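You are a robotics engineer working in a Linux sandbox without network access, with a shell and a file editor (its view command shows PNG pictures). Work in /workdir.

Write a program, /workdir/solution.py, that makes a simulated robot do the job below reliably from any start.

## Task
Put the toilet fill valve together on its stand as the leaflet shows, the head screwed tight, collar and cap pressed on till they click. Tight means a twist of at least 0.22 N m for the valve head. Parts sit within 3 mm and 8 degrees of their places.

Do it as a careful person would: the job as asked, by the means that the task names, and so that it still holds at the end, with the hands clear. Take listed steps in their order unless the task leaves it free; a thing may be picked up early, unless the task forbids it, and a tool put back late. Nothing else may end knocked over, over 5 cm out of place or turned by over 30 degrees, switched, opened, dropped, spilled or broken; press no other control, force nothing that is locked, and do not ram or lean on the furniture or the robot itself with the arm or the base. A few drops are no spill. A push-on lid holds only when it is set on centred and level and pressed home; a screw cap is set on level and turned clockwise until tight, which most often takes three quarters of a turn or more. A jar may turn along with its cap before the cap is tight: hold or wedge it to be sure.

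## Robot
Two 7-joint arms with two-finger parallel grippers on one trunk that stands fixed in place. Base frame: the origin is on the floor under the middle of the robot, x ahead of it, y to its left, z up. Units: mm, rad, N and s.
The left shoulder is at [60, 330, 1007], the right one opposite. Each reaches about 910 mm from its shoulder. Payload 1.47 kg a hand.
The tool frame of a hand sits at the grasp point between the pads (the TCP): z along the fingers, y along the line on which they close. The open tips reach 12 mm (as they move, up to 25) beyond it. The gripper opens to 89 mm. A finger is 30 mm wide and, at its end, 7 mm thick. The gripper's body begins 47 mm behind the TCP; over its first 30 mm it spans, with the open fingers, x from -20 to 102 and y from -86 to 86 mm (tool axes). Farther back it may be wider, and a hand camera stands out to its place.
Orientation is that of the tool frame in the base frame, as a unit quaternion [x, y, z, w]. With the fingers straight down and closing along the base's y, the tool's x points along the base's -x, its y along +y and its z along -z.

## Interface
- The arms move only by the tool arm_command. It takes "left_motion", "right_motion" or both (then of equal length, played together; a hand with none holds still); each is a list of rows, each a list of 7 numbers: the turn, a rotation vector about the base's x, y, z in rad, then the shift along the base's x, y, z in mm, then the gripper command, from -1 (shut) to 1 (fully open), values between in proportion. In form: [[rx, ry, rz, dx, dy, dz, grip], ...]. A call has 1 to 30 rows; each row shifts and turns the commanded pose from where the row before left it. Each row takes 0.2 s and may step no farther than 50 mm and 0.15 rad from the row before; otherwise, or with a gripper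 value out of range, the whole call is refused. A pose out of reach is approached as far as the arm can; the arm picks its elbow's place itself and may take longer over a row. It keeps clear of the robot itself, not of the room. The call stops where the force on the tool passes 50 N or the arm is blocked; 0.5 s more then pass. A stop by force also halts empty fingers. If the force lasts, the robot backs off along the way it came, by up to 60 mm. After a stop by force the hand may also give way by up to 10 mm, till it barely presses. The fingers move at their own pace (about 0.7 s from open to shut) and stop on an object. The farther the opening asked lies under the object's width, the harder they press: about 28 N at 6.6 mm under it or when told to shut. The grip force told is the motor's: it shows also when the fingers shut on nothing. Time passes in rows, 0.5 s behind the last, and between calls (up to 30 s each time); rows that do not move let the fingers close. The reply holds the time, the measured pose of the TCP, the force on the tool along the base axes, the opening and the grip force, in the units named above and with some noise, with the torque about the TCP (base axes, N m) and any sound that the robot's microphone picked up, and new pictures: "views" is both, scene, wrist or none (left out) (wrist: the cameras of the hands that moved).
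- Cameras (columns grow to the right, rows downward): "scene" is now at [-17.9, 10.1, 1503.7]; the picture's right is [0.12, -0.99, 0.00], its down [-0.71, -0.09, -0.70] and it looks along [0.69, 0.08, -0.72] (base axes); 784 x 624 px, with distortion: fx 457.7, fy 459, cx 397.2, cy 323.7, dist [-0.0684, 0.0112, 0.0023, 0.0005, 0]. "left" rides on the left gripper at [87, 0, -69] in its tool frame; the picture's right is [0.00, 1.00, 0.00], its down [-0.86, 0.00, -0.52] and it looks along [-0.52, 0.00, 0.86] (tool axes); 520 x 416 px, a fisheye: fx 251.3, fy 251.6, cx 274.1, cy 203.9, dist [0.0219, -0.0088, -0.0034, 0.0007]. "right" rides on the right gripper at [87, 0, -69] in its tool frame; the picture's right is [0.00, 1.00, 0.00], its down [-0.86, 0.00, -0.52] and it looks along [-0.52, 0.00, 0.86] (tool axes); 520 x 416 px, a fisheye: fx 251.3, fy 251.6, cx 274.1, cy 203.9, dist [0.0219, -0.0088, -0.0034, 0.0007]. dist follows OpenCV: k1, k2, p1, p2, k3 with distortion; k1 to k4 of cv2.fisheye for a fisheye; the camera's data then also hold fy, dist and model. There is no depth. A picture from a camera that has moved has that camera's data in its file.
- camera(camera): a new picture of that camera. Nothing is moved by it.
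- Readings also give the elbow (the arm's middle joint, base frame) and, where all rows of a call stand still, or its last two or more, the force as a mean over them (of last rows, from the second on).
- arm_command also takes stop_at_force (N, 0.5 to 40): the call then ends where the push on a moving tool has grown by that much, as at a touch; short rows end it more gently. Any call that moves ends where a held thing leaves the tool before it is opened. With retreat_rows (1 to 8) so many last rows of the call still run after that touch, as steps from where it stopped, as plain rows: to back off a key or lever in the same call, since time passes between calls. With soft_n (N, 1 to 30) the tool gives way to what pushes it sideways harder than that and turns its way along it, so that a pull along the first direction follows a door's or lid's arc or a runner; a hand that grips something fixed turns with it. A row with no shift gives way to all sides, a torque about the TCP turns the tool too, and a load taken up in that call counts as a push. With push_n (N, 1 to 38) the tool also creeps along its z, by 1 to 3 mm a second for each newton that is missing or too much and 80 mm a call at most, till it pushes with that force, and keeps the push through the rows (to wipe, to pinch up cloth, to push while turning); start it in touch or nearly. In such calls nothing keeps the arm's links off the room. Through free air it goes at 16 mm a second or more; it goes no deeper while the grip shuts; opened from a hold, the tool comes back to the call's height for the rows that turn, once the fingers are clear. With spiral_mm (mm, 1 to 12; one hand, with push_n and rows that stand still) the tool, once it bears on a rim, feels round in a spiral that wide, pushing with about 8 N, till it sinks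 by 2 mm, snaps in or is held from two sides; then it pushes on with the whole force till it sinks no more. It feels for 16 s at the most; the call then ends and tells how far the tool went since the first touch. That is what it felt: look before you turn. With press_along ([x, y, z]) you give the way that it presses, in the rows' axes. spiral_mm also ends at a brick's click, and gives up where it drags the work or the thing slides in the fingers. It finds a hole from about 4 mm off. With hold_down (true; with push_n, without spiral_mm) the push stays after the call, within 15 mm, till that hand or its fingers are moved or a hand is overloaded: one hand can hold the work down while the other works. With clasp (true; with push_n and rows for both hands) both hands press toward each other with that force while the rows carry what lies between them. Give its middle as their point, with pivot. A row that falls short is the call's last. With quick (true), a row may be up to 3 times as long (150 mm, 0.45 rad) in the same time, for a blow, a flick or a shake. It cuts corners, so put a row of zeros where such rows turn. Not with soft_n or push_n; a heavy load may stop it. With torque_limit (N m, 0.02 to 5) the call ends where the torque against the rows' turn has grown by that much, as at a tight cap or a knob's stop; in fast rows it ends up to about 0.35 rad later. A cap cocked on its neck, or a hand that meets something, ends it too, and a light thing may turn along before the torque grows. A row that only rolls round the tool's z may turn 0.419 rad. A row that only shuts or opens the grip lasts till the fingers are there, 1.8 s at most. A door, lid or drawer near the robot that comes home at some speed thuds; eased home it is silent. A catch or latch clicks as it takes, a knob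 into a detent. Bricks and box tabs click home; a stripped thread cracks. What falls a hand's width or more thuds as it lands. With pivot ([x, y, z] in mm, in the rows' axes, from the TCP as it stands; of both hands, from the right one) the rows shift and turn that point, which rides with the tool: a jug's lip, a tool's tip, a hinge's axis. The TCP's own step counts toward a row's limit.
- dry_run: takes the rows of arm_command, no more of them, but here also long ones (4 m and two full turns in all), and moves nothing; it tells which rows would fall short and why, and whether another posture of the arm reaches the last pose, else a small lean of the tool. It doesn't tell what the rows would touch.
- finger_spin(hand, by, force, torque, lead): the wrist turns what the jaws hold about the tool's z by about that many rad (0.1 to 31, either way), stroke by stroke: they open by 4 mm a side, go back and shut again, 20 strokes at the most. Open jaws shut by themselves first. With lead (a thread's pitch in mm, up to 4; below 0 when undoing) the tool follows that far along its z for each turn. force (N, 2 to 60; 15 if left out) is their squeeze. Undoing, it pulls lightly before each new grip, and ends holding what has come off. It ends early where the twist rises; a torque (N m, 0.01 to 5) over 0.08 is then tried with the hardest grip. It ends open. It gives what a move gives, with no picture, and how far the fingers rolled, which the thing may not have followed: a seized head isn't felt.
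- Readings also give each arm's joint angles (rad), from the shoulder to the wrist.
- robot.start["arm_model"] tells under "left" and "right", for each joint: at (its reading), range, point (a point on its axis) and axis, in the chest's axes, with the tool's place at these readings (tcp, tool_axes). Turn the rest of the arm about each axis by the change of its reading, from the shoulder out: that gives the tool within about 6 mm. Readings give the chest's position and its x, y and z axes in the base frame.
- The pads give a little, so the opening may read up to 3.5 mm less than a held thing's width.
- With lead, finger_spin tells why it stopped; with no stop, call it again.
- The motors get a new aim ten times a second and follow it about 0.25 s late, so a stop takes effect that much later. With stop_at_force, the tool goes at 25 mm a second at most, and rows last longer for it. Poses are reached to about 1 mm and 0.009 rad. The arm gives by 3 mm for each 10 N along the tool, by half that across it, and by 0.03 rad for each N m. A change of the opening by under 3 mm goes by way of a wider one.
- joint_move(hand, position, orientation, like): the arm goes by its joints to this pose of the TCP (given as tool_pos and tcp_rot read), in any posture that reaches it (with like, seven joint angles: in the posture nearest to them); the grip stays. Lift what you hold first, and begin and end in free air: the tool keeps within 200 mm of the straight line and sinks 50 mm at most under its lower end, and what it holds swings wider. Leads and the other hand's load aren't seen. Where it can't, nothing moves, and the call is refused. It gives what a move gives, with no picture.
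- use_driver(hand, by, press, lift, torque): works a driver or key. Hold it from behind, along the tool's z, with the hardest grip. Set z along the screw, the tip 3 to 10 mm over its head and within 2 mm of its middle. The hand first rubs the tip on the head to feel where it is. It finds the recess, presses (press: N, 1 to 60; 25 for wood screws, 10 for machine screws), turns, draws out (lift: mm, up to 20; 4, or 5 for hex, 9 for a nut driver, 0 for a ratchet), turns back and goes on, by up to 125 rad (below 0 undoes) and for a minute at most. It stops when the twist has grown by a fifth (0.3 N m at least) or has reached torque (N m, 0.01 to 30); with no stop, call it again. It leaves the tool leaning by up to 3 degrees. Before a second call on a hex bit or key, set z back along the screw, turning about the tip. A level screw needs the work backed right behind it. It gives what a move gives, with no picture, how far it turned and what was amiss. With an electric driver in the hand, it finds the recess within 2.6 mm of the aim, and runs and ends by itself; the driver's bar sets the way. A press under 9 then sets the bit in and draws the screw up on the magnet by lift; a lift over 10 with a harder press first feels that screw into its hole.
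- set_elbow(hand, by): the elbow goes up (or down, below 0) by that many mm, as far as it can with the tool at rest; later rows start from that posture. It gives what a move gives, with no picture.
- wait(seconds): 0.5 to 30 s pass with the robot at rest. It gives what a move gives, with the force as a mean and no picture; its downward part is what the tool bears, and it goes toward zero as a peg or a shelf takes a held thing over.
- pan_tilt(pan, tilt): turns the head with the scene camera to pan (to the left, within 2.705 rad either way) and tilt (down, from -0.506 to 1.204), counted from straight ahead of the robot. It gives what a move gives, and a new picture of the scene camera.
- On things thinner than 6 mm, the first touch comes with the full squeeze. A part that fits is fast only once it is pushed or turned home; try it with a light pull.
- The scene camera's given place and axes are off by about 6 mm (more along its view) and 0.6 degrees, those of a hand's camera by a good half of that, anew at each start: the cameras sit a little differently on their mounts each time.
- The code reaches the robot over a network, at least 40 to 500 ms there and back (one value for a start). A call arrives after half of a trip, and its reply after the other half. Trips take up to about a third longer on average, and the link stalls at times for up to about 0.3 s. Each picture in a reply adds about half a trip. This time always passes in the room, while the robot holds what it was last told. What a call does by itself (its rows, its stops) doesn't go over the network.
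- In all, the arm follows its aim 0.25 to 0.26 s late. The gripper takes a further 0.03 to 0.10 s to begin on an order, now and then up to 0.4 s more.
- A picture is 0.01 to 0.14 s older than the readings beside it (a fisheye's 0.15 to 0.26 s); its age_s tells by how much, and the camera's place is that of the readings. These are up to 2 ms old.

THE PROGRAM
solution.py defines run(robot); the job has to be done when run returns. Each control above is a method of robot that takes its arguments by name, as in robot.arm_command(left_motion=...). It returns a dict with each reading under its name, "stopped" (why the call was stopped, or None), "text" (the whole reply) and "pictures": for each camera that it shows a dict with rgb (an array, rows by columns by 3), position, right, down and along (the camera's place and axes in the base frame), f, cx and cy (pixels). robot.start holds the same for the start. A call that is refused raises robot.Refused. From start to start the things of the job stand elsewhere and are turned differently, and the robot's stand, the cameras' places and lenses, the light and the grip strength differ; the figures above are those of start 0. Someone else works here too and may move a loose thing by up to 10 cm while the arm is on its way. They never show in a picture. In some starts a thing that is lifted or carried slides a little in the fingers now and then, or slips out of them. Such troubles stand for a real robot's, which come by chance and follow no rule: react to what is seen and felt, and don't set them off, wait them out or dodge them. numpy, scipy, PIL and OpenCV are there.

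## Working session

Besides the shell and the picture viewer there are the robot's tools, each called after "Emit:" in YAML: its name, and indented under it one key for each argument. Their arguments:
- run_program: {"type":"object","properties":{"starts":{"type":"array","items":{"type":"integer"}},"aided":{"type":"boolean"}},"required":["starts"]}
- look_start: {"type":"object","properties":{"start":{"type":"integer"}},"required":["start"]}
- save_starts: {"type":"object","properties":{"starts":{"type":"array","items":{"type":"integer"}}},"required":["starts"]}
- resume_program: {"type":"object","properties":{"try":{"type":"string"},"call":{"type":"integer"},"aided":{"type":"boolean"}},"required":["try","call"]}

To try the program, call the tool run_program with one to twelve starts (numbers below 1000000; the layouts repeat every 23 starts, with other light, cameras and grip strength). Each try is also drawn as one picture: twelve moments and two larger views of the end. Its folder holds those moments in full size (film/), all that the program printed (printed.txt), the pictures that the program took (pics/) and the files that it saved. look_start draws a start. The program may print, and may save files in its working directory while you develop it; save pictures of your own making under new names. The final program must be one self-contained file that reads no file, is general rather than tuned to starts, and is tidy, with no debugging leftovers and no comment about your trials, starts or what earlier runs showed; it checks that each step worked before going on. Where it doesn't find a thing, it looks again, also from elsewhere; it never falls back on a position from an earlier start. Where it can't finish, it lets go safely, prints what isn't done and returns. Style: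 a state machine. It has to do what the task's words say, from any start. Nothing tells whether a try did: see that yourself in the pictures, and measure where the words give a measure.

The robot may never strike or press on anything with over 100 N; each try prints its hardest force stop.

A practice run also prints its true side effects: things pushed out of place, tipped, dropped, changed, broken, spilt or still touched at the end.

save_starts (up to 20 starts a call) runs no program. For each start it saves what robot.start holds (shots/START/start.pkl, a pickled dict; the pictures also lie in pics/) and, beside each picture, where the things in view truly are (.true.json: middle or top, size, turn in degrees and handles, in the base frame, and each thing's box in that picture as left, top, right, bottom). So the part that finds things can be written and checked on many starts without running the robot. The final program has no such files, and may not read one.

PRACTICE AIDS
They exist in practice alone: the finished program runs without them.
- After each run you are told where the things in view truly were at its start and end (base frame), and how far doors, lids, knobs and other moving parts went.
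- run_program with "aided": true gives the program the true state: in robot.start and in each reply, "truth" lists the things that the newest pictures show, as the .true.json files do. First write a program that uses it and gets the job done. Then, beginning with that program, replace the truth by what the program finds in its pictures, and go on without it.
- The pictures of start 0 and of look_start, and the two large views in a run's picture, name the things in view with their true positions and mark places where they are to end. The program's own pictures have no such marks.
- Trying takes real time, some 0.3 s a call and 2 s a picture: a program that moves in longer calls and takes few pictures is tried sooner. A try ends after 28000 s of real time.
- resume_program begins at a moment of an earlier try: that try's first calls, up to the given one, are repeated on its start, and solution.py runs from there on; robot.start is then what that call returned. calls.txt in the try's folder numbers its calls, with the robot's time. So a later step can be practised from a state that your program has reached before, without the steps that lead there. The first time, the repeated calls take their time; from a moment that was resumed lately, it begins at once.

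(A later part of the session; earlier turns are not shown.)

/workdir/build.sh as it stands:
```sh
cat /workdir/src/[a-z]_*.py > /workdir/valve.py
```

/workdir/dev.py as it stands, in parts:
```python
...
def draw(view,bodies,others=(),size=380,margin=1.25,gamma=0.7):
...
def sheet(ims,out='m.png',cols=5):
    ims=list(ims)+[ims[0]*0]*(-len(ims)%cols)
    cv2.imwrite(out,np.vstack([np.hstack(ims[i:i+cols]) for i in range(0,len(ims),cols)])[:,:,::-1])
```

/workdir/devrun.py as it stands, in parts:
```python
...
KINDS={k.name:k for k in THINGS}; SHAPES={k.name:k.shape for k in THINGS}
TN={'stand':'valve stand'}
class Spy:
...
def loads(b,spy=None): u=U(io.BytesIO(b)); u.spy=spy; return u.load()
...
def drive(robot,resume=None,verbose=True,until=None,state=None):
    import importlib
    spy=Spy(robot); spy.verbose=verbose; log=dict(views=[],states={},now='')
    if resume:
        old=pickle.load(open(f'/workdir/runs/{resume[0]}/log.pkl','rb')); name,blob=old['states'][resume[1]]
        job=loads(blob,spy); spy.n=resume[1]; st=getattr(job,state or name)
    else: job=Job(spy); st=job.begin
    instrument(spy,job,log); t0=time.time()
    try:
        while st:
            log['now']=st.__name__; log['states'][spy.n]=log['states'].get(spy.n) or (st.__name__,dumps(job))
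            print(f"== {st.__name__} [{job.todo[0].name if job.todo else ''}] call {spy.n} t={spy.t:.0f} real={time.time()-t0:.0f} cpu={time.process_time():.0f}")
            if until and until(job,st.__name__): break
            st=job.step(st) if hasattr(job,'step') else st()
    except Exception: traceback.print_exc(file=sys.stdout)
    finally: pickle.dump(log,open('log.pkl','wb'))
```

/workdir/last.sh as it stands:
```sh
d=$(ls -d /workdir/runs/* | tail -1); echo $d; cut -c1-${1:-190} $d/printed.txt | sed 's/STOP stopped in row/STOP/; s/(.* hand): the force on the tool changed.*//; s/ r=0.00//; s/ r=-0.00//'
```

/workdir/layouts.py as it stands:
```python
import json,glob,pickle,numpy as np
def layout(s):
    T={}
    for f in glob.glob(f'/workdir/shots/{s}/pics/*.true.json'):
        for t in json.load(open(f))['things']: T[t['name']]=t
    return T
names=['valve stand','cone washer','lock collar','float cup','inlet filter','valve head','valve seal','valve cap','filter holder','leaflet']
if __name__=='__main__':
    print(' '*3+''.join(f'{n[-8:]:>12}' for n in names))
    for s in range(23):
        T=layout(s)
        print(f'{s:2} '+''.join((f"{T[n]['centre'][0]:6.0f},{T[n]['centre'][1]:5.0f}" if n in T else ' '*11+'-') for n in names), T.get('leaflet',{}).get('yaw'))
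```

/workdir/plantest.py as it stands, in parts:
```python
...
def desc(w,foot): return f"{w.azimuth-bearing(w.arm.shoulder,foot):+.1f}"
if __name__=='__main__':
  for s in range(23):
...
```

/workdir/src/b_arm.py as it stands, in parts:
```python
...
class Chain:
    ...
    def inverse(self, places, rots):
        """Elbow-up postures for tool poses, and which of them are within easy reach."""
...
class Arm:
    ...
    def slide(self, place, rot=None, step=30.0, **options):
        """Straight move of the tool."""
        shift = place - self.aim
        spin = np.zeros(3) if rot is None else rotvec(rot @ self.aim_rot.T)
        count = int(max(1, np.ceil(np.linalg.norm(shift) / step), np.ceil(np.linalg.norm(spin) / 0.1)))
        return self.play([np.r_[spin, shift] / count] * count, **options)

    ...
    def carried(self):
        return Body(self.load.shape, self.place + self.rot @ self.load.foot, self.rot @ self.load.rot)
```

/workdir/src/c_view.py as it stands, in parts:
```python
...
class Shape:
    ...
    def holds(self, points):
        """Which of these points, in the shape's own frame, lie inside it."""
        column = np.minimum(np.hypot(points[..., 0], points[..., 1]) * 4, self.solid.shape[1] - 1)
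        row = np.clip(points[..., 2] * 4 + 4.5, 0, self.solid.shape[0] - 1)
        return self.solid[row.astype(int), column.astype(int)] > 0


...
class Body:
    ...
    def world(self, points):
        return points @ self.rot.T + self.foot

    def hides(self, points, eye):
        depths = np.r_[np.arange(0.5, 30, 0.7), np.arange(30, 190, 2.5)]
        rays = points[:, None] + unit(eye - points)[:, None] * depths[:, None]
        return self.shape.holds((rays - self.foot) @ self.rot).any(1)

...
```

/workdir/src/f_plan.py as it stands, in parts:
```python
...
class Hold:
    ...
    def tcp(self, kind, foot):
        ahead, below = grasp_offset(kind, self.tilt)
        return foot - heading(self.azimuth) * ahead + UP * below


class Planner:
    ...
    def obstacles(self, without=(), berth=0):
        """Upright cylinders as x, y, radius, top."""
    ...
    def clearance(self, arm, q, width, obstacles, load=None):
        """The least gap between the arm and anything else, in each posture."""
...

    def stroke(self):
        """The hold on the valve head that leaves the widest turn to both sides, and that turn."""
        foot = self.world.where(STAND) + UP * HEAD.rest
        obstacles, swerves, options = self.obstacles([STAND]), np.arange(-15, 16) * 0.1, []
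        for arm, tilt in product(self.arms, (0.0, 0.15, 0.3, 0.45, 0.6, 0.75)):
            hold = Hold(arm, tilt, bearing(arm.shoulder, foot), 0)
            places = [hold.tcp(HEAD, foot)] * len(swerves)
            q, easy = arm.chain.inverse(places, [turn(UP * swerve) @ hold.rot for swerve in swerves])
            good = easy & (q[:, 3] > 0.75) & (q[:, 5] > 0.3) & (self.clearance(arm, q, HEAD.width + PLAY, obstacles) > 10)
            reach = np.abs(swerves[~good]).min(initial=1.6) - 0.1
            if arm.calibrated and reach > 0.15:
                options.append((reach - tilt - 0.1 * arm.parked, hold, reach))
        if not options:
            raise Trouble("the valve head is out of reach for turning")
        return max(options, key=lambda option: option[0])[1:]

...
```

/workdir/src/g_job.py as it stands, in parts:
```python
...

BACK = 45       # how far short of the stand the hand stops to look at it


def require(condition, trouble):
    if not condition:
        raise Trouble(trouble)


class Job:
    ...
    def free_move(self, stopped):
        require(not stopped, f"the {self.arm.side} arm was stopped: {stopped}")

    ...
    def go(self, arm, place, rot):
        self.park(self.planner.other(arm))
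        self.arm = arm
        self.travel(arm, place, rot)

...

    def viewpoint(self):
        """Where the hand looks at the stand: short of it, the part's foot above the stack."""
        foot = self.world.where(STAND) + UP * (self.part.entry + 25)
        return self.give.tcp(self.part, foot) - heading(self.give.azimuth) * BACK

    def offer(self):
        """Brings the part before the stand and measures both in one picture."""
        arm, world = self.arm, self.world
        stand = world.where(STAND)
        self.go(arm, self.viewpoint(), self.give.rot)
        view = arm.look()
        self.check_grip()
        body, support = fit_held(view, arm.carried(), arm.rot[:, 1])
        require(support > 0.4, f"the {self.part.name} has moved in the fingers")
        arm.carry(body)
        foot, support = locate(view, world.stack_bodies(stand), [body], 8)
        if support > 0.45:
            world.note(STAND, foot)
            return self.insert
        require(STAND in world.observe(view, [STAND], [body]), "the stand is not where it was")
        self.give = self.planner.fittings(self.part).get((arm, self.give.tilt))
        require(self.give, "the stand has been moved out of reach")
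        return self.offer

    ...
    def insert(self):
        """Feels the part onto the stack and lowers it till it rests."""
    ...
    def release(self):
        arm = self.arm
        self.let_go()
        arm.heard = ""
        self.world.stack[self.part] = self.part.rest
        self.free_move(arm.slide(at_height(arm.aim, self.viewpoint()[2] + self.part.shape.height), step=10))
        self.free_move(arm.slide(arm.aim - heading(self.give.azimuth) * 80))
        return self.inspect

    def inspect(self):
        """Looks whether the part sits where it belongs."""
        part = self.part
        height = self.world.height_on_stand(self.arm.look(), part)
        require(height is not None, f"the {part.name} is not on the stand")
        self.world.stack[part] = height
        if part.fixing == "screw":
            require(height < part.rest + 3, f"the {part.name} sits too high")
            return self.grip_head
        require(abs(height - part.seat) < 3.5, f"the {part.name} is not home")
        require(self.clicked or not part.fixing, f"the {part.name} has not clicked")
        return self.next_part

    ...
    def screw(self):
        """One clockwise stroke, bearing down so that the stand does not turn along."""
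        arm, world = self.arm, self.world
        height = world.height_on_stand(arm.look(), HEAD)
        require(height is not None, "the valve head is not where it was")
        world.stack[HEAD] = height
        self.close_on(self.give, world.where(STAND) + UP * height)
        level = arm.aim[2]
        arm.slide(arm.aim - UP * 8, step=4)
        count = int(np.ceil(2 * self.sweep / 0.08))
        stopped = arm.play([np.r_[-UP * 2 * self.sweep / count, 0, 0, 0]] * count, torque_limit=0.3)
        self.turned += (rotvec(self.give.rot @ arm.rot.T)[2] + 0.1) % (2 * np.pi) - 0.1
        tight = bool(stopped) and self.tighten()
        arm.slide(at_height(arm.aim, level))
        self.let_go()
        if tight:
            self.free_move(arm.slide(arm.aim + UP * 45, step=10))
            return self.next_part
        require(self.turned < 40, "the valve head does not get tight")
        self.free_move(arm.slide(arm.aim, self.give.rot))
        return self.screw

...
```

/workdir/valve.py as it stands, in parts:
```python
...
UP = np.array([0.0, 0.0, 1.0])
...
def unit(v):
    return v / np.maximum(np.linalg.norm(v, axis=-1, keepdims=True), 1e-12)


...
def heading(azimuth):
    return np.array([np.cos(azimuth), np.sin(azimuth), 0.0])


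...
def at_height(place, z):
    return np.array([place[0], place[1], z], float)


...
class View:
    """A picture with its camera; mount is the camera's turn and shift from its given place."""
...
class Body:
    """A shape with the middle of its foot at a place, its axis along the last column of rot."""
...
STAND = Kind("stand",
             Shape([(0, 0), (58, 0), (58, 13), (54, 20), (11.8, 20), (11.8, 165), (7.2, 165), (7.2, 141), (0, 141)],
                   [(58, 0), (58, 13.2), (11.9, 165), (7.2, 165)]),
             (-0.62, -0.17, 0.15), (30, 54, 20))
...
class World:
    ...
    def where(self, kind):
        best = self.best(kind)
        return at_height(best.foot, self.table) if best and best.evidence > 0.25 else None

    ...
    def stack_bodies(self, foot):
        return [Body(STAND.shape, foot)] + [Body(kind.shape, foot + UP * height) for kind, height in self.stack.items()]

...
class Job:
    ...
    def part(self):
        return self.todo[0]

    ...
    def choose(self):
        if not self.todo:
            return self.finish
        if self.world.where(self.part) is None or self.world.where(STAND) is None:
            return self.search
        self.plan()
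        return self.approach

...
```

```bash
cd /workdir; cat > views.py <<'EOF'
from dev import *
import devrun,glob
def load(run):
    d=glob.glob(f'/workdir/runs/{run}*')[0]
    log=pickle.load(open(d+'/log.pkl','rb')); out=[]
    for r in log['views']:
        out.append(r)
    return out
def opened(r):
    job=devrun.loads(r['job']); arm=[a for a in job.arms if a.side==r['side']][0]
    pic=dict(r['pic']); pic['rgb']=cv2.imdecode(pic['rgb'],-1)
    return job,arm,View(pic,arm.mount,arm)
def true_foot(r,kind,table=740):
    t=r['truth'].get('valve stand' if kind is STAND else kind.name)
    return None if t is None else np.array([*t['centre'][:2],t['foot_top_z'][0]-740+table])
if __name__=='__main__':
    ims=[]
    for r in load(sys.argv[1]):
        if r['state'] not in sys.argv[2].split(','): continue
        job,arm,view=opened(r); W=job.world
        f=true_foot(r,STAND,W.table)
        bodies=W.stack_bodies(f if f is not None else W.where(STAND))+([arm.carried()] if arm.load else [])
        if r['state'] in('grasp','approach'): bodies=[Body(job.part.shape,W.where(job.part))]
        im=draw(view,bodies,size=420); cv2.putText(im,f"{r['n']} {r['state']}",(5,20),0,0.6,(255,255,0),2); ims.append(im)
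    sheet(ims,cols=min(len(ims),int(sys.argv[3]) if len(sys.argv)>3 else 3))
EOF
python views.py 022 offer,inspect
```

```text
(no output)
```

View /workdir/m.png

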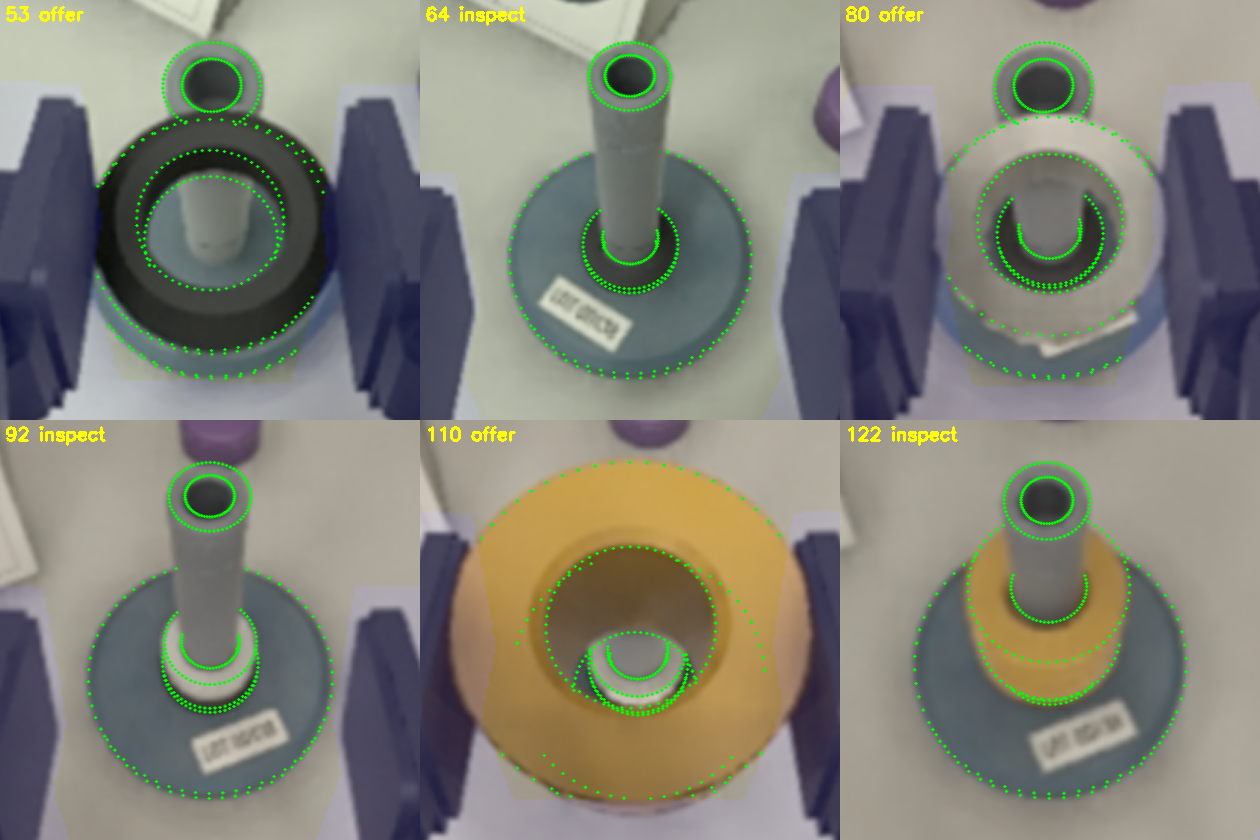

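```bash
cd /workdir; (head -2; echo; tail -2) < runs/022_start0/calls.txt; tail -2 runs/022_start0/calls.txt; python - <<'EOF'
p='src/c_view.py'; s=open(p).read()
a=s.index('        depths = np.r_[np.arange(0.5, 30'); b=s.index('        return self.shape.holds((rays')
s=s[:a]+'''        """Which of these points it hides from an eye."""
        ways, size = unit(eye - points), np.hypot(self.shape.radius, self.shape.height / 2)
        nearest = np.sum((self.world(UP * self.shape.height / 2) - points) * ways, 1, keepdims=True)
        first, last = np.maximum(nearest - size, 0.5), np.maximum(nearest + size, 0.5)
        depths = first + (last - first) * np.linspace(0, 1, int(40 + size / 2)) ** 1.5
        rays = points[:, None] + ways[:, None] * depths[..., None]
'''+s[b:]
open(p,'w').write(s)
p='src/f_plan.py'; s=open(p).read()
s=s.replace('''    def stroke(self):''','''    def viewpoint(self, hold, kind):
        """A place short of the stand from which the hand camera sees it past a held part."""
        over = hold.tcp(kind, self.world.where(STAND) + UP * (kind.entry + 20))
        places = over - np.outer((100, 85, 70, 55, 40), heading(hold.azimuth))
        q, easy = hold.arm.chain.inverse(places, [hold.rot] * len(places))
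        return places[np.argmax(easy & (self.clearance(hold.arm, q, 89, self.obstacles()) > 18))]

    def stroke(self):''')
open(p,'w').write(s)
p='src/g_job.py'; s=open(p).read()
a=s.index('    def viewpoint(self):'); b=s.index('    def offer(self):')
s=s[:a]+s[b:]
s=s.replace('''BACK = 45       # how far short of the stand the hand stops to look at it


''','')
s=s.replace("self.go(arm, self.viewpoint(), self.give.rot)","self.go(arm, self.planner.viewpoint(self.give, self.part), self.give.rot)")
s=s.replace('''        self.free_move(arm.slide(at_height(arm.aim, self.viewpoint()[2] + self.part.shape.height), step=10))
        self.free_move(arm.slide(arm.aim - heading(self.give.azimuth) * 80))
''','''        viewpoint = self.planner.viewpoint(self.give, self.part)
        self.free_move(arm.slide(at_height(arm.aim, viewpoint[2] + 10), step=10))
        self.free_move(arm.slide(viewpoint))
''')
s=s.replace("require(abs(height - part.seat) < 3.5,","require(abs(height - part.seat) < (7 if part.ring else 3.5),")
open(p,'w').write(s)
EOF
sh build.sh; cat > solution.py <<'EOF'
import sys; sys.path.insert(0,'/workdir')
import devrun
def run(robot): devrun.drive(robot,resume=('022_start0',106))
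EOF
```

```text
1 5.5 s joint_move
2 9.1 s joint_move

121 238.7 s arm_command
122 239.5 s arm_command
121 238.7 s arm_command
122 239.5 s arm_command
```

Emit:
resume_program:
  try: "022_start0"
  call: 106
  aided: true

```text
start 0: the program ran to its end; ended at 396 s after 98 calls; force stops 0; side effects: none; picture: runs/023_start0/film.png
truly, at the start (base frame, mm): valve stand middle [697.0, 56.0, 822.0], turned -92.0 degrees; cone washer middle [589.0, 47.0, 747.0], turned -15.0 degrees; float cup middle [624.0, 206.0, 765.0], turned -72.0 degrees; inlet filter middle [687.0, -225.0, 755.0], turned 175.0 degrees; valve seal middle [676.0, -101.0, 749.0], turned -119.0 degrees; lock collar middle [668.0, 313.0, 748.0], turned -157.0 degrees; valve head middle [703.0, -171.0, 757.0], turned -6.0 degrees; valve cap middle [830.0, -9.0, 754.0], turned 2.0 degrees; filter holder middle [595.0, -65.0, 748.0], turned -90.0 degrees
truly, at the end (base frame, mm): valve stand middle [697.0, 57.0, 822.0], turned -94.0 degrees; cone washer middle [697.0, 58.0, 767.0], turned -21.0 degrees; float cup middle [697.0, 57.0, 816.0], turned -85.0 degrees; valve seal middle [676.0, -101.0, 749.0], turned -119.0 degrees; lock collar middle [697.0, 57.0, 783.0], turned 179.0 degrees; valve head middle [697.0, 57.0, 913.0], turned 28.0 degrees; valve cap middle [830.0, -9.0, 754.0], turned 2.0 degrees; filter holder middle [595.0, -65.0, 748.0], turned -90.0 degrees; leaflet middle [881.0, 325.0, 873.0], turned -90.0 degrees
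] F=[0.15, 0.27, -0.97] Tz=0.01 w=60.2  
    #191 371 l a d=[0. 0. 0.] r=3.00 p=[695.9, 56.7, 927.5] F=[1.0, 0.0, -1.1] Tz=-0.01 w=60.2  
== screw [valve head] call 191 t=371 real=140 cpu=8
    #192 372 l a d=[0. 0. 0.] r=0.00 p=[695.8, 56.6, 927.7] F=[0.01, 0.45, -0.11] Tz=-0.01 w=60.2 wrist  
   height_on_stand valve head 151.07126494227967 stand err=[-0.8 -0.1 -0.7] tilt=0 true={'name': 'valve head', 'centre': [696.0, 56.0, 914.0], 'size': [47.0, 47.0, 34.0], 'yaw': -160.0, 'tilt': 0, 'foot_top_z': [897.0, 931.0]}
    #193 373 l a d=[-0.8 -1.3  0. ] r=0.00 p=[695.5, 55.3, 928.6] F=[1.1, -0.8, -0.6] Tz=0.01 w=60.2  
    #194 374 l a d=[ 0.   0.  -5.3] r=0.00 p=[694.3, 55.6, 922.1] F=[-0.4, 0.7, 0.1] Tz=0.03 w=60.2 4  
    #195 375 l a d=[0.6 0.2 0.6] r=0.00 p=[695.5, 56.0, 923.5] F=[0.0, -0.1, -0.9] Tz=0.04 w=60.2  
    #196 376 l a d=[0. 0. 0.] r=0.00 p=[695.6, 55.9, 923.6] F=[0.07, -0.01, -0.04] Tz=-0.02 w=46.3  
    #197 377 l a d=[ 0.  0. -8.] r=0.00 p=[695.6, 55.9, 923.5] F=[-1.9, 0.6, 9.0] Tz=-0.02 w=46.3  
    #198 384 l a d=[0. 0. 0.] r=-2.37 p=[697.1, 57.8, 922.8] F=[-0.4, 1.8, 7.1] Tz=0.01 w=46.3 0.3  
    #199 386 l a d=[0. 0. 0.] r=-0.63 p=[697.3, 57.8, 922.6] F=[4.0, -0.1, 7.8] Tz=0.02 w=46.3 0.3  
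    #200 387 l a d=[0. 0. 8.] r=0.00 p=[697.0, 57.7, 922.7] F=[3.7, -1.0, 0.3] Tz=0.05 w=46.3  
    #201 388 l a d=[ 1.2  1.6 -1.9] r=0.00 p=[697.3, 57.7, 922.6] F=[2.8, -1.3, 0.6] Tz=0.02 w=46.3  
    #202 389 l a d=[0. 0. 0.] r=0.00 p=[697.0, 57.8, 921.7] F=[0.28, -0.29, 0.3] Tz=-0.02 w=60.1  
    #203 396 l a d=[0. 0. 0.] r=3.00 p=[696.5, 57.5, 921.7] F=[-0.2, -0.2, -0.4] Tz=-0.01 w=60.1  
== screw [valve head] call 203 t=396 real=163 cpu=8
    #204 396 l a d=[0. 0. 0.] r=0.00 p=[696.5, 57.6, 921.7] F=[-0.34, 0.26, -0.07] Tz=0.02 w=60.1 wrist  
   height_on_stand valve head None stand err=[-1.8 -1.1 -0.7] tilt=0 true={'name': 'valve head', 'centre': [697.0, 57.0, 913.0], 'size': [47.0, 47.0, 34.0], 'yaw': 28.0, 'tilt': 0, 'foot_top_z': [896.0, 930.0]}
Traceback (most recent call last):
  File "/workdir/devrun.py", line 96, in drive
    st=job.step(st) if hasattr(job,'step') else st()
                                                ~~^^
  File "/workdir/valve.py", line 1191, in screw
    require(height is not None, "the valve head is not where it was")
    ~~~~~~~^^^^^^^^^^^^^^^^^^^^^^^^^^^^^^^^^^^^^^^^^^^^^^^^^^^^^^^^^^
  File "/workdir/valve.py", line 905, in require
    raise Trouble(trouble)
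valve.Trouble: the valve head is not where it was
```

```bash
cd /workdir; sh last.sh 170 | head -170
```

```text
/workdir/runs/023_start0
== offer [float cup] call 106 t=0 real=0 cpu=0
    #107 214 l a d=[  0.    0.  147.6] p=[614.4, 207.5, 980.5] F=[-0.1, 0.0, -0.5] Tz=0.0 w=54.7  
    #108 215 l j d=[0 0 0] p=[595.1, 98.8, 978.3] F=[-1.2, -0.4, -0.1] Tz=-0.01 w=54.7  [0.314, 0.161, 0.101, 2.491, 0.023, -0.606, -0.031]
    #109 216 l a d=[  0.    0.  -11.7] p=[595.0, 99.6, 966.4] F=[-0.3, -0.7, -0.6] Tz=0.0 w=54.7 6  
    #110 217 l a d=[0. 0. 0.] p=[595.2, 99.3, 967.1] F=[-0.23, -0.13, -0.27] Tz=-0.06 w=54.7 wrist  
   fit_held shift=[ 0.21 -0.12  0.63] lean=0.2 support=0.85 err=[-0.7  0.9 -0.5] tilt=0
   locate shift=[-0.41  0.86  0.  ] support=0.88 err=[-0.3  0.9 -0.7] tilt=0
== insert [float cup] call 110 t=217 real=7 cpu=1
    #111 219 l a d=[ 92.2 -39.1   0. ] p=[688.5, 60.9, 967.7] F=[0.5, 0.1, -0.4] Tz=0.01 w=54.7  
    #112 221 l a d=[ -0.9  -0.5 -17.8] p=[687.5, 59.6, 949.7] F=[-0.2, 0.4, -1.0] Tz=0.03 w=54.7 5  
    #113 221 l a d=[0.  0.5 0.1] p=[687.4, 60.7, 949.2] F=[0.4, -1.0, -1.2] Tz=0.04 w=54.7  
    #114 223 l a d=[ 0.  0. -9.] p=[686.8, 60.0, 940.1] F=[0.6, 0.1, 0.2] Tz=-0.03 w=54.7 4  
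    #115 228 l a d=[   0.     0.  -101.7] p=[686.3, 60.1, 839.4] F=[-0.3, -0.2, 0.0] Tz=0.02 w=54.7 8  
    #116 230 l a d=[  0.   0. -14.] p=[686.6, 60.2, 832.7] F=[-0.4, -0.4, 0.7] Tz=0.02 w=54.7 4 STOP 9 
== release [float cup] call 116 t=230 real=18 cpu=1
    #117 231 l a d=[0. 0. 0.] p=[686.6, 60.2, 832.7] F=[-0.2, 0.15, 0.5] Tz=0.01 w=54.7  
    #118 232 l a d=[0. 0. 0.] p=[686.6, 60.2, 832.6] F=[-0.06, 0.16, 0.1] Tz=0.03 w=67.6  
    #119 236 l a d=[  0.    0.  144.4] p=[686.2, 60.4, 976.1] F=[0.2, -0.5, -0.3] Tz=0.0 w=67.6  
    #120 237 l a d=[-91.7  40.1 -10. ] p=[596.3, 100.8, 966.5] F=[-0.5, -0.7, 0.5] Tz=0.01 w=67.6  
== inspect [float cup] call 120 t=237 real=22 cpu=1
    #121 238 l a d=[0. 0. 0.] p=[596.3, 101.0, 966.4] F=[0.18, 0.28, 0.12] Tz=-0.02 w=67.6 wrist  
   height_on_stand float cup 48.464483976890705 stand err=[-0.4  0.8 -0.7] tilt=0 true={'name': 'float cup', 'centre': [696.0, 56.0, 816.0], 'size': [55.0, 55.0, 50.0], '
== next_part [float cup] call 121 t=238 real=24 cpu=1
== choose [inlet filter] call 121 t=238 real=24 cpu=1
   plan inlet filter right tilt=1.1 az=0.16->0.55 cost=1.8+0.0 spot=None
== approach [inlet filter] call 121 t=238 real=24 cpu=2
    #122 242 l j d=[0 0 0] p=[479.6, 318.8, 1149.0] F=[-0.2, 0.6, 0.7] Tz=-0.03 w=67.6  [0.098, -0.162, -0.063, 1.693, -0.01, 1.609, 0.005]
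    #123 245 r j d=[0 0 0] p=[674.8, -228.7, 938.8] F=[-0.3, 0.6, -0.7] Tz=-0.02 w=57.1  [0.169, 0.368, -0.009, 2.34, -0.009, -0.667, 0.009]
    #124 246 r a d=[0. 0. 0.] p=[674.8, -228.6, 938.8] F=[0.19, 0.18, 0.19] Tz=0.0 w=88.7  
    #125 247 r a d=[0. 0. 0.] p=[674.8, -228.6, 938.9] F=[0.19, 0.12, -0.08] Tz=-0.02 w=88.7 wrist  
   observe stand*:2.0/2 holder:2.0/1 filter*:2.0/0 head*:2.0/0 seal:2.0/2 cap*:2.0/2
   plan inlet filter right tilt=1.1 az=0.17->0.55 cost=2.1+0.0 spot=None
== grasp [inlet filter] call 125 t=247 real=32 cpu=3
    #126 250 r a d=[-0.   1.5  0. ] p=[674.5, -227.3, 938.8] F=[-0.1, -1.0, 0.0] Tz=-0.01 w=88.7  
    #127 251 r a d=[0. 0. 0.] p=[674.5, -227.3, 938.7] F=[0.09, -0.14, -0.14] Tz=0.0 w=34.8  
    #128 256 r a d=[   0.     0.  -115.8] p=[674.7, -226.8, 823.9] F=[0.2, 0.5, 0.1] Tz=0.0 w=34.8 5  
    #129 257 r a d=[0. 0. 0.] p=[674.6, -226.8, 824.2] F=[-0.03, 0.11, 0.17] Tz=0.0 w=34.8 wrist  
   observe filter*:2.0/1
    #130 258 r a d=[ 0.6 -0.2  0. ] p=[674.6, -226.8, 824.2] F=[0.2, 0.6, -0.5] Tz=-0.02 w=34.8  
    #131 261 r a d=[  0.   0. -37.] p=[675.7, -227.3, 787.1] F=[-0.2, -0.1, 0.0] Tz=0.04 w=34.8 4  
    #132 262 r a d=[-0.3 -0.  -1.5] p=[674.5, -227.6, 785.4] F=[-0.4, 0.0, 0.3] Tz=-0.01 w=34.8  
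    #133 262 r a d=[0. 0. 0.] p=[674.7, -227.5, 785.8] F=[-0.18, 0.1, 0.22] Tz=-0.02 w=20.7  
    #134 264 r a d=[ 0.  0. 50.] p=[674.3, -227.7, 835.5] F=[-0.2, 0.4, 0.5] Tz=-0.01 w=20.7  
== offer [inlet filter] call 134 t=264 real=43 cpu=4
    #135 267 r a d=[  0.    0.  144.3] p=[675.1, -226.9, 978.3] F=[0.5, -0.1, 0.1] Tz=-0.01 w=20.7  
    #136 268 r j d=[0 0 0] p=[599.8, -0.8, 978.5] F=[0.1, -0.1, -0.5] Tz=-0.01 w=20.7  [0.55, 0.283, 0.005, 2.306, 0.019, -0.543, -0.016]
    #137 269 r a d=[ 0.   0.  -8.8] p=[599.8, -1.4, 970.9] F=[0.8, -0.5, -0.4] Tz=0.02 w=20.7 6  
    #138 270 r a d=[0. 0. 0.] p=[599.9, -1.4, 971.0] F=[0.03, 0.04, -0.11] Tz=0.01 w=20.7 wrist  
   fit_held shift=[ 0.01 -0.6   0.03] lean=0.3 support=0.85 err=[ 0.1 -0.4 -0.5] tilt=1
   locate shift=[ 0.07 -1.93  0.  ] support=0.81 err=[-0.1 -0.4 -0.7] tilt=0
== insert [inlet filter] call 138 t=270 real=50 cpu=4
    #139 272 r a d=[85.  50.6  0. ] p=[684.9, 49.5, 970.9] F=[0.4, 0.4, 0.3] Tz=-0.01 w=20.7  
    #140 274 r a d=[ -0.1   0.1 -16.6] p=[684.8, 49.4, 953.7] F=[-0.9, -0.1, 0.4] Tz=0.01 w=20.7 5  
    #141 276 r a d=[ 0.  0. -9.] p=[685.0, 49.6, 944.0] F=[0.6, 0.8, -0.4] Tz=0.01 w=20.7 4  
    #142 279 r a d=[  0.    0.  -20.2] p=[685.1, 49.3, 930.9] F=[0.0, -0.1, 1.8] Tz=0.0 w=20.7 4 STOP 13 
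== release [inlet filter] call 142 t=279 real=57 cpu=4
    #143 280 r a d=[0. 0. 0.] p=[685.1, 49.3, 930.9] F=[0.18, 0.09, 0.72] Tz=0.02 w=20.7  
    #144 281 r a d=[0. 0. 0.] p=[685.0, 49.3, 930.8] F=[0.25, 0.42, 0.27] Tz=0.0 w=34.5  
    #145 282 r a d=[ 0.   0.  49.1] p=[683.8, 49.9, 980.5] F=[-0.1, -0.5, 0.6] Tz=-0.01 w=34.5  
    #146 284 r a d=[-85.2 -52.2 -10. ] p=[598.7, -2.2, 969.6] F=[0.6, -0.4, -1.3] Tz=0.01 w=34.5  
== inspect [inlet filter] call 146 t=284 real=61 cpu=4
    #147 284 r a d=[0. 0. 0.] p=[598.9, -2.2, 969.9] F=[-0.06, -0.05, -0.04] Tz=-0.03 w=34.5 wrist  
   height_on_stand inlet filter 146.53282510410077 stand err=[-0.4 -0.7 -0.7] tilt=0 true={'name': 'inlet filter', 'centre': [696.0, 56.0, 899.0], 'size': [21.0, 21.0, 29
== next_part [inlet filter] call 147 t=284 real=62 cpu=4
== choose [valve head] call 147 t=284 real=62 cpu=4
   plan valve head right tilt=1.1 az=0.24->0.54 cost=0.0+0.0 spot=None
== approach [valve head] call 147 t=284 real=63 cpu=5
    #148 287 r j d=[0 0 0] p=[692.8, -172.6, 949.3] F=[-0.2, -0.1, 0.2] Tz=0.0 w=34.5  [0.239, 0.407, 0.007, 2.231, 0.007, -0.595, -0.003]
    #149 289 r a d=[  0.   0. -10.] p=[692.9, -173.3, 939.5] F=[0.1, 0.5, 0.1] Tz=0.01 w=34.5 6  
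    #150 290 r a d=[0. 0. 0.] p=[692.9, -173.3, 939.5] F=[-0.14, 0.14, 0.08] Tz=0.03 w=88.8  
    #151 291 r a d=[0. 0. 0.] p=[692.9, -173.3, 939.5] F=[0.12, 0.0, -0.23] Tz=0.04 w=88.8 wrist  
   observe stand*:1.8/1 holder:2.0/1 head*:2.0/1 seal*:2.0/1 cap*:2.0/1
   plan valve head right tilt=1.1 az=0.24->0.54 cost=0.0+0.0 spot=None
== grasp [valve head] call 151 t=291 real=70 cpu=6
    #152 293 r a d=[-0.1 -0.4  0. ] p=[692.8, -174.3, 939.3] F=[0.7, 0.2, 1.0] Tz=-0.01 w=88.8  
    #153 295 r a d=[0. 0. 0.] p=[692.8, -174.3, 939.3] F=[-0.03, 0.24, -0.04] Tz=-0.01 w=60.0  
    #154 301 r a d=[   0.     0.  -130.1] p=[693.6, -174.4, 809.2] F=[0.4, 0.1, 0.8] Tz=0.01 w=60.0 5  
    #155 301 r a d=[0. 0. 0.] p=[693.3, -174.4, 809.3] F=[-0.12, -0.18, -0.16] Tz=0.0 w=60.0 wrist  
   observe head*:2.0/1
    #156 302 r a d=[ 0.3 -0.2  0. ] p=[693.4, -174.4, 809.3] F=[-1.4, 0.4, 0.5] Tz=-0.01 w=60.0  
    #157 305 r a d=[  0.   0. -37.] p=[692.6, -174.8, 772.9] F=[-0.1, 0.4, -0.4] Tz=0.03 w=60.0 4  
    #158 306 r a d=[ 0.3  0.4 -1.6] p=[692.5, -173.6, 770.9] F=[0.1, -0.1, -0.7] Tz=-0.03 w=60.0  
    #159 307 r a d=[0. 0. 0.] p=[692.6, -174.0, 771.2] F=[0.2, -0.12, 0.02] Tz=0.0 w=46.5  
    #160 309 r a d=[ 0.  0. 50.] p=[692.7, -173.7, 821.1] F=[-0.1, -0.4, -0.7] Tz=-0.02 w=46.5  
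== offer [valve head] call 160 t=309 real=82 cpu=6
    #161 312 r a d=[  0.    0.  158.7] p=[692.8, -174.7, 979.5] F=[0.7, -1.2, -0.6] Tz=-0.03 w=46.5  
    #162 313 r j d=[0 0 0] p=[600.8, -2.0, 979.1] F=[0.6, 0.1, -0.4] Tz=0.0 w=46.5  [0.529, 0.281, 0.024, 2.306, 0.026, -0.543, -0.024]
    #163 315 r a d=[  0.    0.  -23.1] p=[600.5, -1.7, 955.3] F=[-0.3, 0.4, -0.3] Tz=0.0 w=46.5 6  
    #164 316 r a d=[0. 0. 0.] p=[600.6, -1.8, 955.6] F=[-0.36, -0.05, -0.58] Tz=-0.01 w=46.5 wrist  
   fit_held shift=[ 0.29 -0.38  0.22] lean=0.5 support=0.70 err=[ 0.4 -0.5 -0.7] tilt=1
   locate shift=[0.13 0.32 0.  ] support=0.71 err=[-0.3 -0.3 -0.7] tilt=0
== insert [valve head] call 164 t=316 real=89 cpu=7
    #165 318 r a d=[85.1 52.6  0. ] p=[686.3, 51.6, 955.6] F=[-0.2, -0.3, -0.8] Tz=0.0 w=46.5  
    #166 319 r a d=[ -0.3  -1.1 -16.1] p=[685.6, 49.5, 939.2] F=[0.8, -0.1, -0.5] Tz=0.01 w=46.5 5  
    #167 320 r a d=[0.3 0.7 0.2] p=[685.6, 50.3, 940.2] F=[0.0, -0.1, -0.3] Tz=0.01 w=46.5  
    #168 322 r a d=[ 0.  0. -9.] p=[686.1, 50.2, 931.9] F=[0.7, 1.5, 0.0] Tz=-0.01 w=46.5 4  
    #169 324 r a d=[ 0.   0.  -9.9] p=[686.3, 50.1, 929.1] F=[0.3, 0.8, -0.7] Tz=0.0 w=46.5 4 STOP 6 
== release [valve head] call 169 t=324 real=97 cpu=7
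    #170 325 r a d=[0. 0. 0.] p=[686.3, 50.1, 929.1] F=[0.29, 0.64, 0.46] Tz=0.02 w=46.5  
    #171 326 r a d=[0. 0. 0.] p=[686.8, 49.6, 928.8] F=[0.1, 0.14, 0.02] Tz=0.0 w=60.3  
    #172 327 r a d=[ 0.   0.  36.5] p=[685.6, 49.7, 964.8] F=[1.1, -1.5, -1.0] Tz=-0.03 w=60.3  
    #173 328 r a d=[-85.3 -51.9 -10. ] p=[600.7, -3.4, 956.0] F=[-0.7, -0.2, 0.4] Tz=0.01 w=60.3  
== inspect [valve head] call 173 t=328 real=100 cpu=7
    #174 329 r a d=[0. 0. 0.] p=[601.2, -3.0, 956.2] F=[-0.23, -0.06, -0.2] Tz=0.01 w=60.3 wrist  
   height_on_stand valve head 158.9492276671389 stand err=[-0.2 -0.8 -0.7] tilt=0 true={'name': 'valve head', 'centre': [696.0, 56.0, 915.0], 'size': [47.0, 47.0, 34.0], 
== grip_head [valve head] call 174 t=329 real=101 cpu=7
   stroke left tilt=0.15 sweep=1.5
    #175 331 r a d=[ 0.   0.  23.1] p=[601.2, -1.6, 978.3] F=[-0.7, -0.2, 0.1] Tz=0.03 w=60.3  
    #176 334 r j d=[0 0 0] p=[473.7, -261.3, 1148.9] F=[-0.3, 0.2, -1.2] Tz=0.03 w=60.3  [0.175, -0.164, -0.007, 1.695, -0.002, 1.607, -0.003]
    #177 337 l j d=[0 0 0] p=[695.4, 55.8, 976.1] F=[0.1, -1.0, 1.0] Tz=0.02 w=67.6  [0.398, 0.707, 0.016, 1.047, -0.012, 1.241, 0.007]
    #178 339 l a d=[0. 0. 0.] p=[695.5, 55.2, 976.0] F=[0.16, -0.11, 0.02] Tz=-0.03 w=59.4  
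    #179 343 l a d=[0. 0. 0.] r=1.50 p=[695.0, 55.2, 975.5] F=[-0.1, -0.1, -0.6] Tz=0.01 w=59.4  
== screw [valve head] call 179 t=343 real=112 cpu=8
    #180 344 l a d=[0. 0. 0.] p=[694.9, 55.5, 975.3] F=[0.07, -0.07, 0.09] Tz=-0.02 w=59.4 wrist  
   height_on_stand valve head 157.93307314805932 stand err=[-0.5 -0.1 -0.7] tilt=0 true={'name': 'valve head', 'centre': [696.0, 56.0, 915.0], 'size': [47.0, 47.0, 34.0],
    #181 345 l a d=[-0.3  0.7  0. ] p=[694.7, 56.1, 975.0] F=[-0.3, -0.1, -0.2] Tz=-0.01 w=59.4  
    #182 348 l a d=[  0.   0. -45.] p=[695.5, 55.4, 928.9] F=[-0.8, 0.3, 0.3] Tz=-0.03 w=59.4 4  
    #183 349 l a d=[0.  0.3 0.7] p=[695.4, 55.5, 930.2] F=[-0.6, -0.1, 0.0] Tz=-0.01 w=59.4  
    #184 350 l a d=[0. 0. 0.] p=[695.4, 55.4, 930.3] F=[1.15, -1.5, 0.13] Tz=0.02 w=45.9  
    #185 351 l a d=[ 0.  0. -8.] p=[695.4, 55.4, 930.2] F=[0.3, -0.5, 9.0] Tz=-0.01 w=45.9  
    #186 358 l a d=[0. 0. 0.] r=-2.37 p=[696.2, 57.2, 929.5] F=[-0.8, 0.8, 7.5] Tz=0.02 w=45.9 0.3  
    #187 360 l a d=[0. 0. 0.] r=-0.63 p=[696.6, 57.2, 929.3] F=[-1.7, -0.3, 8.5] Tz=0.04 w=45.9 0.3  
    #188 362 l a d=[0. 0. 8.] p=[696.0, 57.2, 929.3] F=[1.5, 0.4, -3.5] Tz=-0.03 w=45.9  
    #189 363 l a d=[ 0.5  1.  -2.2] p=[696.0, 57.2, 929.3] F=[0.3, 1.4, 0.0] Tz=0.04 w=45.9  
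    #190 364 l a d=[0. 0. 0.] p=[696.0, 58.3, 928.3] F=[0.15, 0.27, -0.97] Tz=0.01 w=60.2  
    #191 371 l a d=[0. 0. 0.] r=3.00 p=[695.9, 56.7, 927.5] F=[1.0, 0.0, -1.1] Tz=-0.01 w=60.2  
== screw [valve head] call 191 t=371 real=140 cpu=8
    #192 372 l a d=[0. 0. 0.] p=[695.8, 56.6, 927.7] F=[0.01, 0.45, -0.11] Tz=-0.01 w=60.2 wrist  
   height_on_stand valve head 151.07126494227967 stand err=[-0.8 -0.1 -0.7] tilt=0 true={'name': 'valve head', 'centre': [696.0, 56.0, 914.0], 'size': [47.0, 47.0, 34.0],
    #193 373 l a d=[-0.8 -1.3  0. ] p=[695.5, 55.3, 928.6] F=[1.1, -0.8, -0.6] Tz=0.01 w=60.2  
    #194 374 l a d=[ 0.   0.  -5.3] p=[694.3, 55.6, 922.1] F=[-0.4, 0.7, 0.1] Tz=0.03 w=60.2 4  
    #195 375 l a d=[0.6 0.2 0.6] p=[695.5, 56.0, 923.5] F=[0.0, -0.1, -0.9] Tz=0.04 w=60.2  
    #196 376 l a d=[0. 0. 0.] p=[695.6, 55.9, 923.6] F=[0.07, -0.01, -0.04] Tz=-0.02 w=46.3  
    #197 377 l a d=[ 0.  0. -8.] p=[695.6, 55.9, 923.5] F=[-1.9, 0.6, 9.0] Tz=-0.02 w=46.3  
    #198 384 l a d=[0. 0. 0.] r=-2.37 p=[697.1, 57.8, 922.8] F=[-0.4, 1.8, 7.1] Tz=0.01 w=46.3 0.3  
    #199 386 l a d=[0. 0. 0.] r=-0.63 p=[697.3, 57.8, 922.6] F=[4.0, -0.1, 7.8] Tz=0.02 w=46.3 0.3  
    #200 387 l a d=[0. 0. 8.] p=[697.0, 57.7, 922.7] F=[3.7, -1.0, 0.3] Tz=0.05 w=46.3  
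    #201 388 l a d=[ 1.2  1.6 -1.9] p=[697.3, 57.7, 922.6] F=[2.8, -1.3, 0.6] Tz=0.02 w=46.3  
    #202 389 l a d=[0. 0. 0.] p=[697.0, 57.8, 921.7] F=[0.28, -0.29, 0.3] Tz=-0.02 w=60.1  
    #203 396 l a d=[0. 0. 0.] r=3.00 p=[696.5, 57.5, 921.7] F=[-0.2, -0.2, -0.4] Tz=-0.01 w=60.1  
== screw [valve head] call 203 t=396 real=163 cpu=8
    #204 396 l a d=[0. 0. 0.] p=[696.5, 57.6, 921.7] F=[-0.34, 0.26, -0.07] Tz=0.02 w=60.1 wrist  
   height_on_stand valve head None stand err=[-1.8 -1.1 -0.7] tilt=0 true={'name': 'valve head', 'centre': [697.0, 57.0, 913.0], 'size': [47.0, 47.0, 34.0], 'yaw': 28.0, 
Traceback (most recent call last):
  File "/workdir/devrun.py", line 96, in drive
    st=job.step(st) if hasattr(job,'step') else st()
                                                ~~^^
  File "/workdir/valve.py", line 1191, in screw
    require(height is not None, "the valve head is not where it was")
    ~~~~~~~^^^^^^^^^^^^^^^^^^^^^^^^^^^^^^^^^^^^^^^^^^^^^^^^^^^^^^^^^^
  File "/workdir/valve.py", line 905, in require
    raise Trouble(trouble)
valve.Trouble: the valve head is not where it was
```

```bash
cd /workdir; python - <<'EOF'
p='src/g_job.py'; s=open(p).read()
s=s.replace('''        if tight:
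            self.free_move(arm.slide(arm.aim + UP * 45, step=10))
            return self.next_part
''','''        self.free_move(arm.slide(arm.aim + UP * 45, step=15))
        if tight:
            return self.next_part
''')
s=s.replace("count = int(np.ceil(2 * self.sweep / 0.08))","count = int(np.ceil(2 * self.sweep / 0.101))")
open(p,'w').write(s)
p='src/b_arm.py'; s=open(p).read()
s=s.replace("np.ceil(np.linalg.norm(spin) / 0.1))","np.ceil(np.linalg.norm(spin) / 0.13))")
open(p,'w').write(s)
EOF
sh build.sh; cat > solution.py <<'EOF'
import sys; sys.path.insert(0,'/workdir')
import devrun
def run(robot): devrun.drive(robot,resume=('023_start0',179))
EOF
```

```text
(no output)
```

Emit:
resume_program:
  try: "023_start0"
  call: 179
  aided: true

```text
start 0: the program ran to its end; ended at 649 s after 205 calls; force stops 0; side effects: fv seal is still touched; picture: runs/024_start0/film.png
truly, at the start (base frame, mm): valve stand middle [697.0, 56.0, 822.0], turned -92.0 degrees; cone washer middle [589.0, 47.0, 747.0], turned -15.0 degrees; float cup middle [624.0, 206.0, 765.0], turned -72.0 degrees; inlet filter middle [687.0, -225.0, 755.0], turned 175.0 degrees; valve seal middle [676.0, -101.0, 749.0], turned -119.0 degrees; lock collar middle [668.0, 313.0, 748.0], turned -157.0 degrees; valve head middle [703.0, -171.0, 757.0], turned -6.0 degrees; valve cap middle [830.0, -9.0, 754.0], turned 2.0 degrees; filter holder middle [595.0, -65.0, 748.0], turned -90.0 degrees
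truly, at the end (base frame, mm): valve stand middle [706.0, 58.0, 822.0], turned -137.0 degrees; cone washer middle [706.0, 59.0, 767.0], turned -64.0 degrees; float cup middle [706.0, 59.0, 816.0], turned -128.0 degrees; valve seal middle [611.0, 96.0, 954.0], turned -107.0 degrees; lock collar middle [706.0, 58.0, 783.0], turned 135.0 degrees; valve head middle [706.0, 58.0, 909.0], turned -59.0 degrees; valve cap middle [830.0, -9.0, 754.0], turned 2.0 degrees; filter holder middle [595.0, -65.0, 748.0], turned -90.0 degrees; leaflet middle [881.0, 325.0, 873.0], turned -90.0 degrees
j d=[0 0 0] r=0.00 p=[670.9, -98.0, 1008.5] F=[-0.2, -0.4, -0.8] Tz=-0.04 w=60.0  [0.613, 0.485, -0.003, 1.677, -0.023, 0.129, 0.019]
    #371 626 l a d=[  0.   0. -70.] r=0.00 p=[671.4, -98.6, 938.3] F=[0.3, -0.1, 0.2] Tz=-0.03 w=60.0 6  
    #372 627 l a d=[0. 0. 0.] r=0.00 p=[671.3, -98.5, 938.2] F=[-0.02, 0.15, -0.17] Tz=0.03 w=88.7  
    #373 628 l a d=[0. 0. 0.] r=0.00 p=[671.3, -98.5, 938.3] F=[0.44, 0.06, 0.14] Tz=-0.03 w=88.7 wrist  
   observe stand:1.5/4 holder:2.0/1 seal*:2.0/1 cap*:2.0/1
   plan valve seal left tilt=0.85 az=-0.61->-0.40 cost=0.1+0.1 spot=None
== grasp [valve seal] call 373 t=628 real=249 cpu=4
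    #374 630 l a d=[-0.2  0.8  0. ] r=0.00 p=[671.1, -97.7, 938.5] F=[-0.1, -0.4, 0.5] Tz=-0.01 w=88.7  
    #375 631 l a d=[0. 0. 0.] r=0.00 p=[671.1, -97.7, 938.5] F=[-0.1, 0.26, -0.05] Tz=-0.01 w=26.6  
    #376 637 l a d=[   0.     0.  -126.8] r=0.00 p=[670.3, -96.7, 811.3] F=[-1.0, 1.0, 0.3] Tz=0.0 w=26.6 5  
    #377 638 l a d=[0. 0. 0.] r=0.00 p=[670.3, -96.7, 811.5] F=[-0.29, -0.27, -0.16] Tz=0.0 w=26.6 wrist  
   observe seal*:2.0/1
    #378 639 l a d=[-0.1 -0.1  0. ] r=0.00 p=[670.3, -96.6, 811.5] F=[0.0, -0.7, -0.5] Tz=-0.01 w=26.6  
    #379 641 l a d=[  0.   0. -37.] r=0.00 p=[670.5, -97.6, 774.3] F=[-0.2, -0.5, 0.8] Tz=-0.01 w=26.6 4  
    #380 642 l a d=[0. 0. 0.] r=0.00 p=[670.7, -97.7, 774.3] F=[-0.04, 0.19, 0.09] Tz=0.02 w=12.6  
    #381 644 l a d=[ 0.  0. 50.] r=0.00 p=[670.5, -96.2, 824.2] F=[0.3, -0.5, -0.8] Tz=0.01 w=12.6  
== offer [valve seal] call 381 t=644 real=257 cpu=4
    #382 647 l a d=[  0.    0.  153.8] r=0.00 p=[671.8, -96.4, 980.1] F=[0.0, -0.2, 0.2] Tz=-0.01 w=12.6  
    #383 648 l j d=[0 0 0] r=0.00 p=[605.1, 98.4, 979.5] F=[0.1, -0.3, -0.2] Tz=0.02 w=12.6  [0.41, 0.077, -0.005, 2.354, 0.012, -0.138, -0.01]
    #384 649 l a d=[0. 0. 0.] r=0.00 p=[605.0, 98.6, 979.5] F=[-0.04, -0.19, -0.44] Tz=0.01 w=12.6 wrist  
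   fit_held shift=[0. 0. 0.] lean=0.3 support=0.00 err=[-0.8  0.4 -1.5] tilt=0
Traceback (most recent call last):
  File "/workdir/devrun.py", line 96, in drive
    st=job.step(st) if hasattr(job,'step') else st()
                                                ~~^^
  File "/workdir/valve.py", line 1091, in offer
    require(support > 0.4, f"the {self.part.name} has moved in the fingers")
    ~~~~~~~^^^^^^^^^^^^^^^^^^^^^^^^^^^^^^^^^^^^^^^^^^^^^^^^^^^^^^^^^^^^^^^^^
  File "/workdir/valve.py", line 905, in require
    raise Trouble(trouble)
valve.Trouble: the valve seal has moved in the fingers
```

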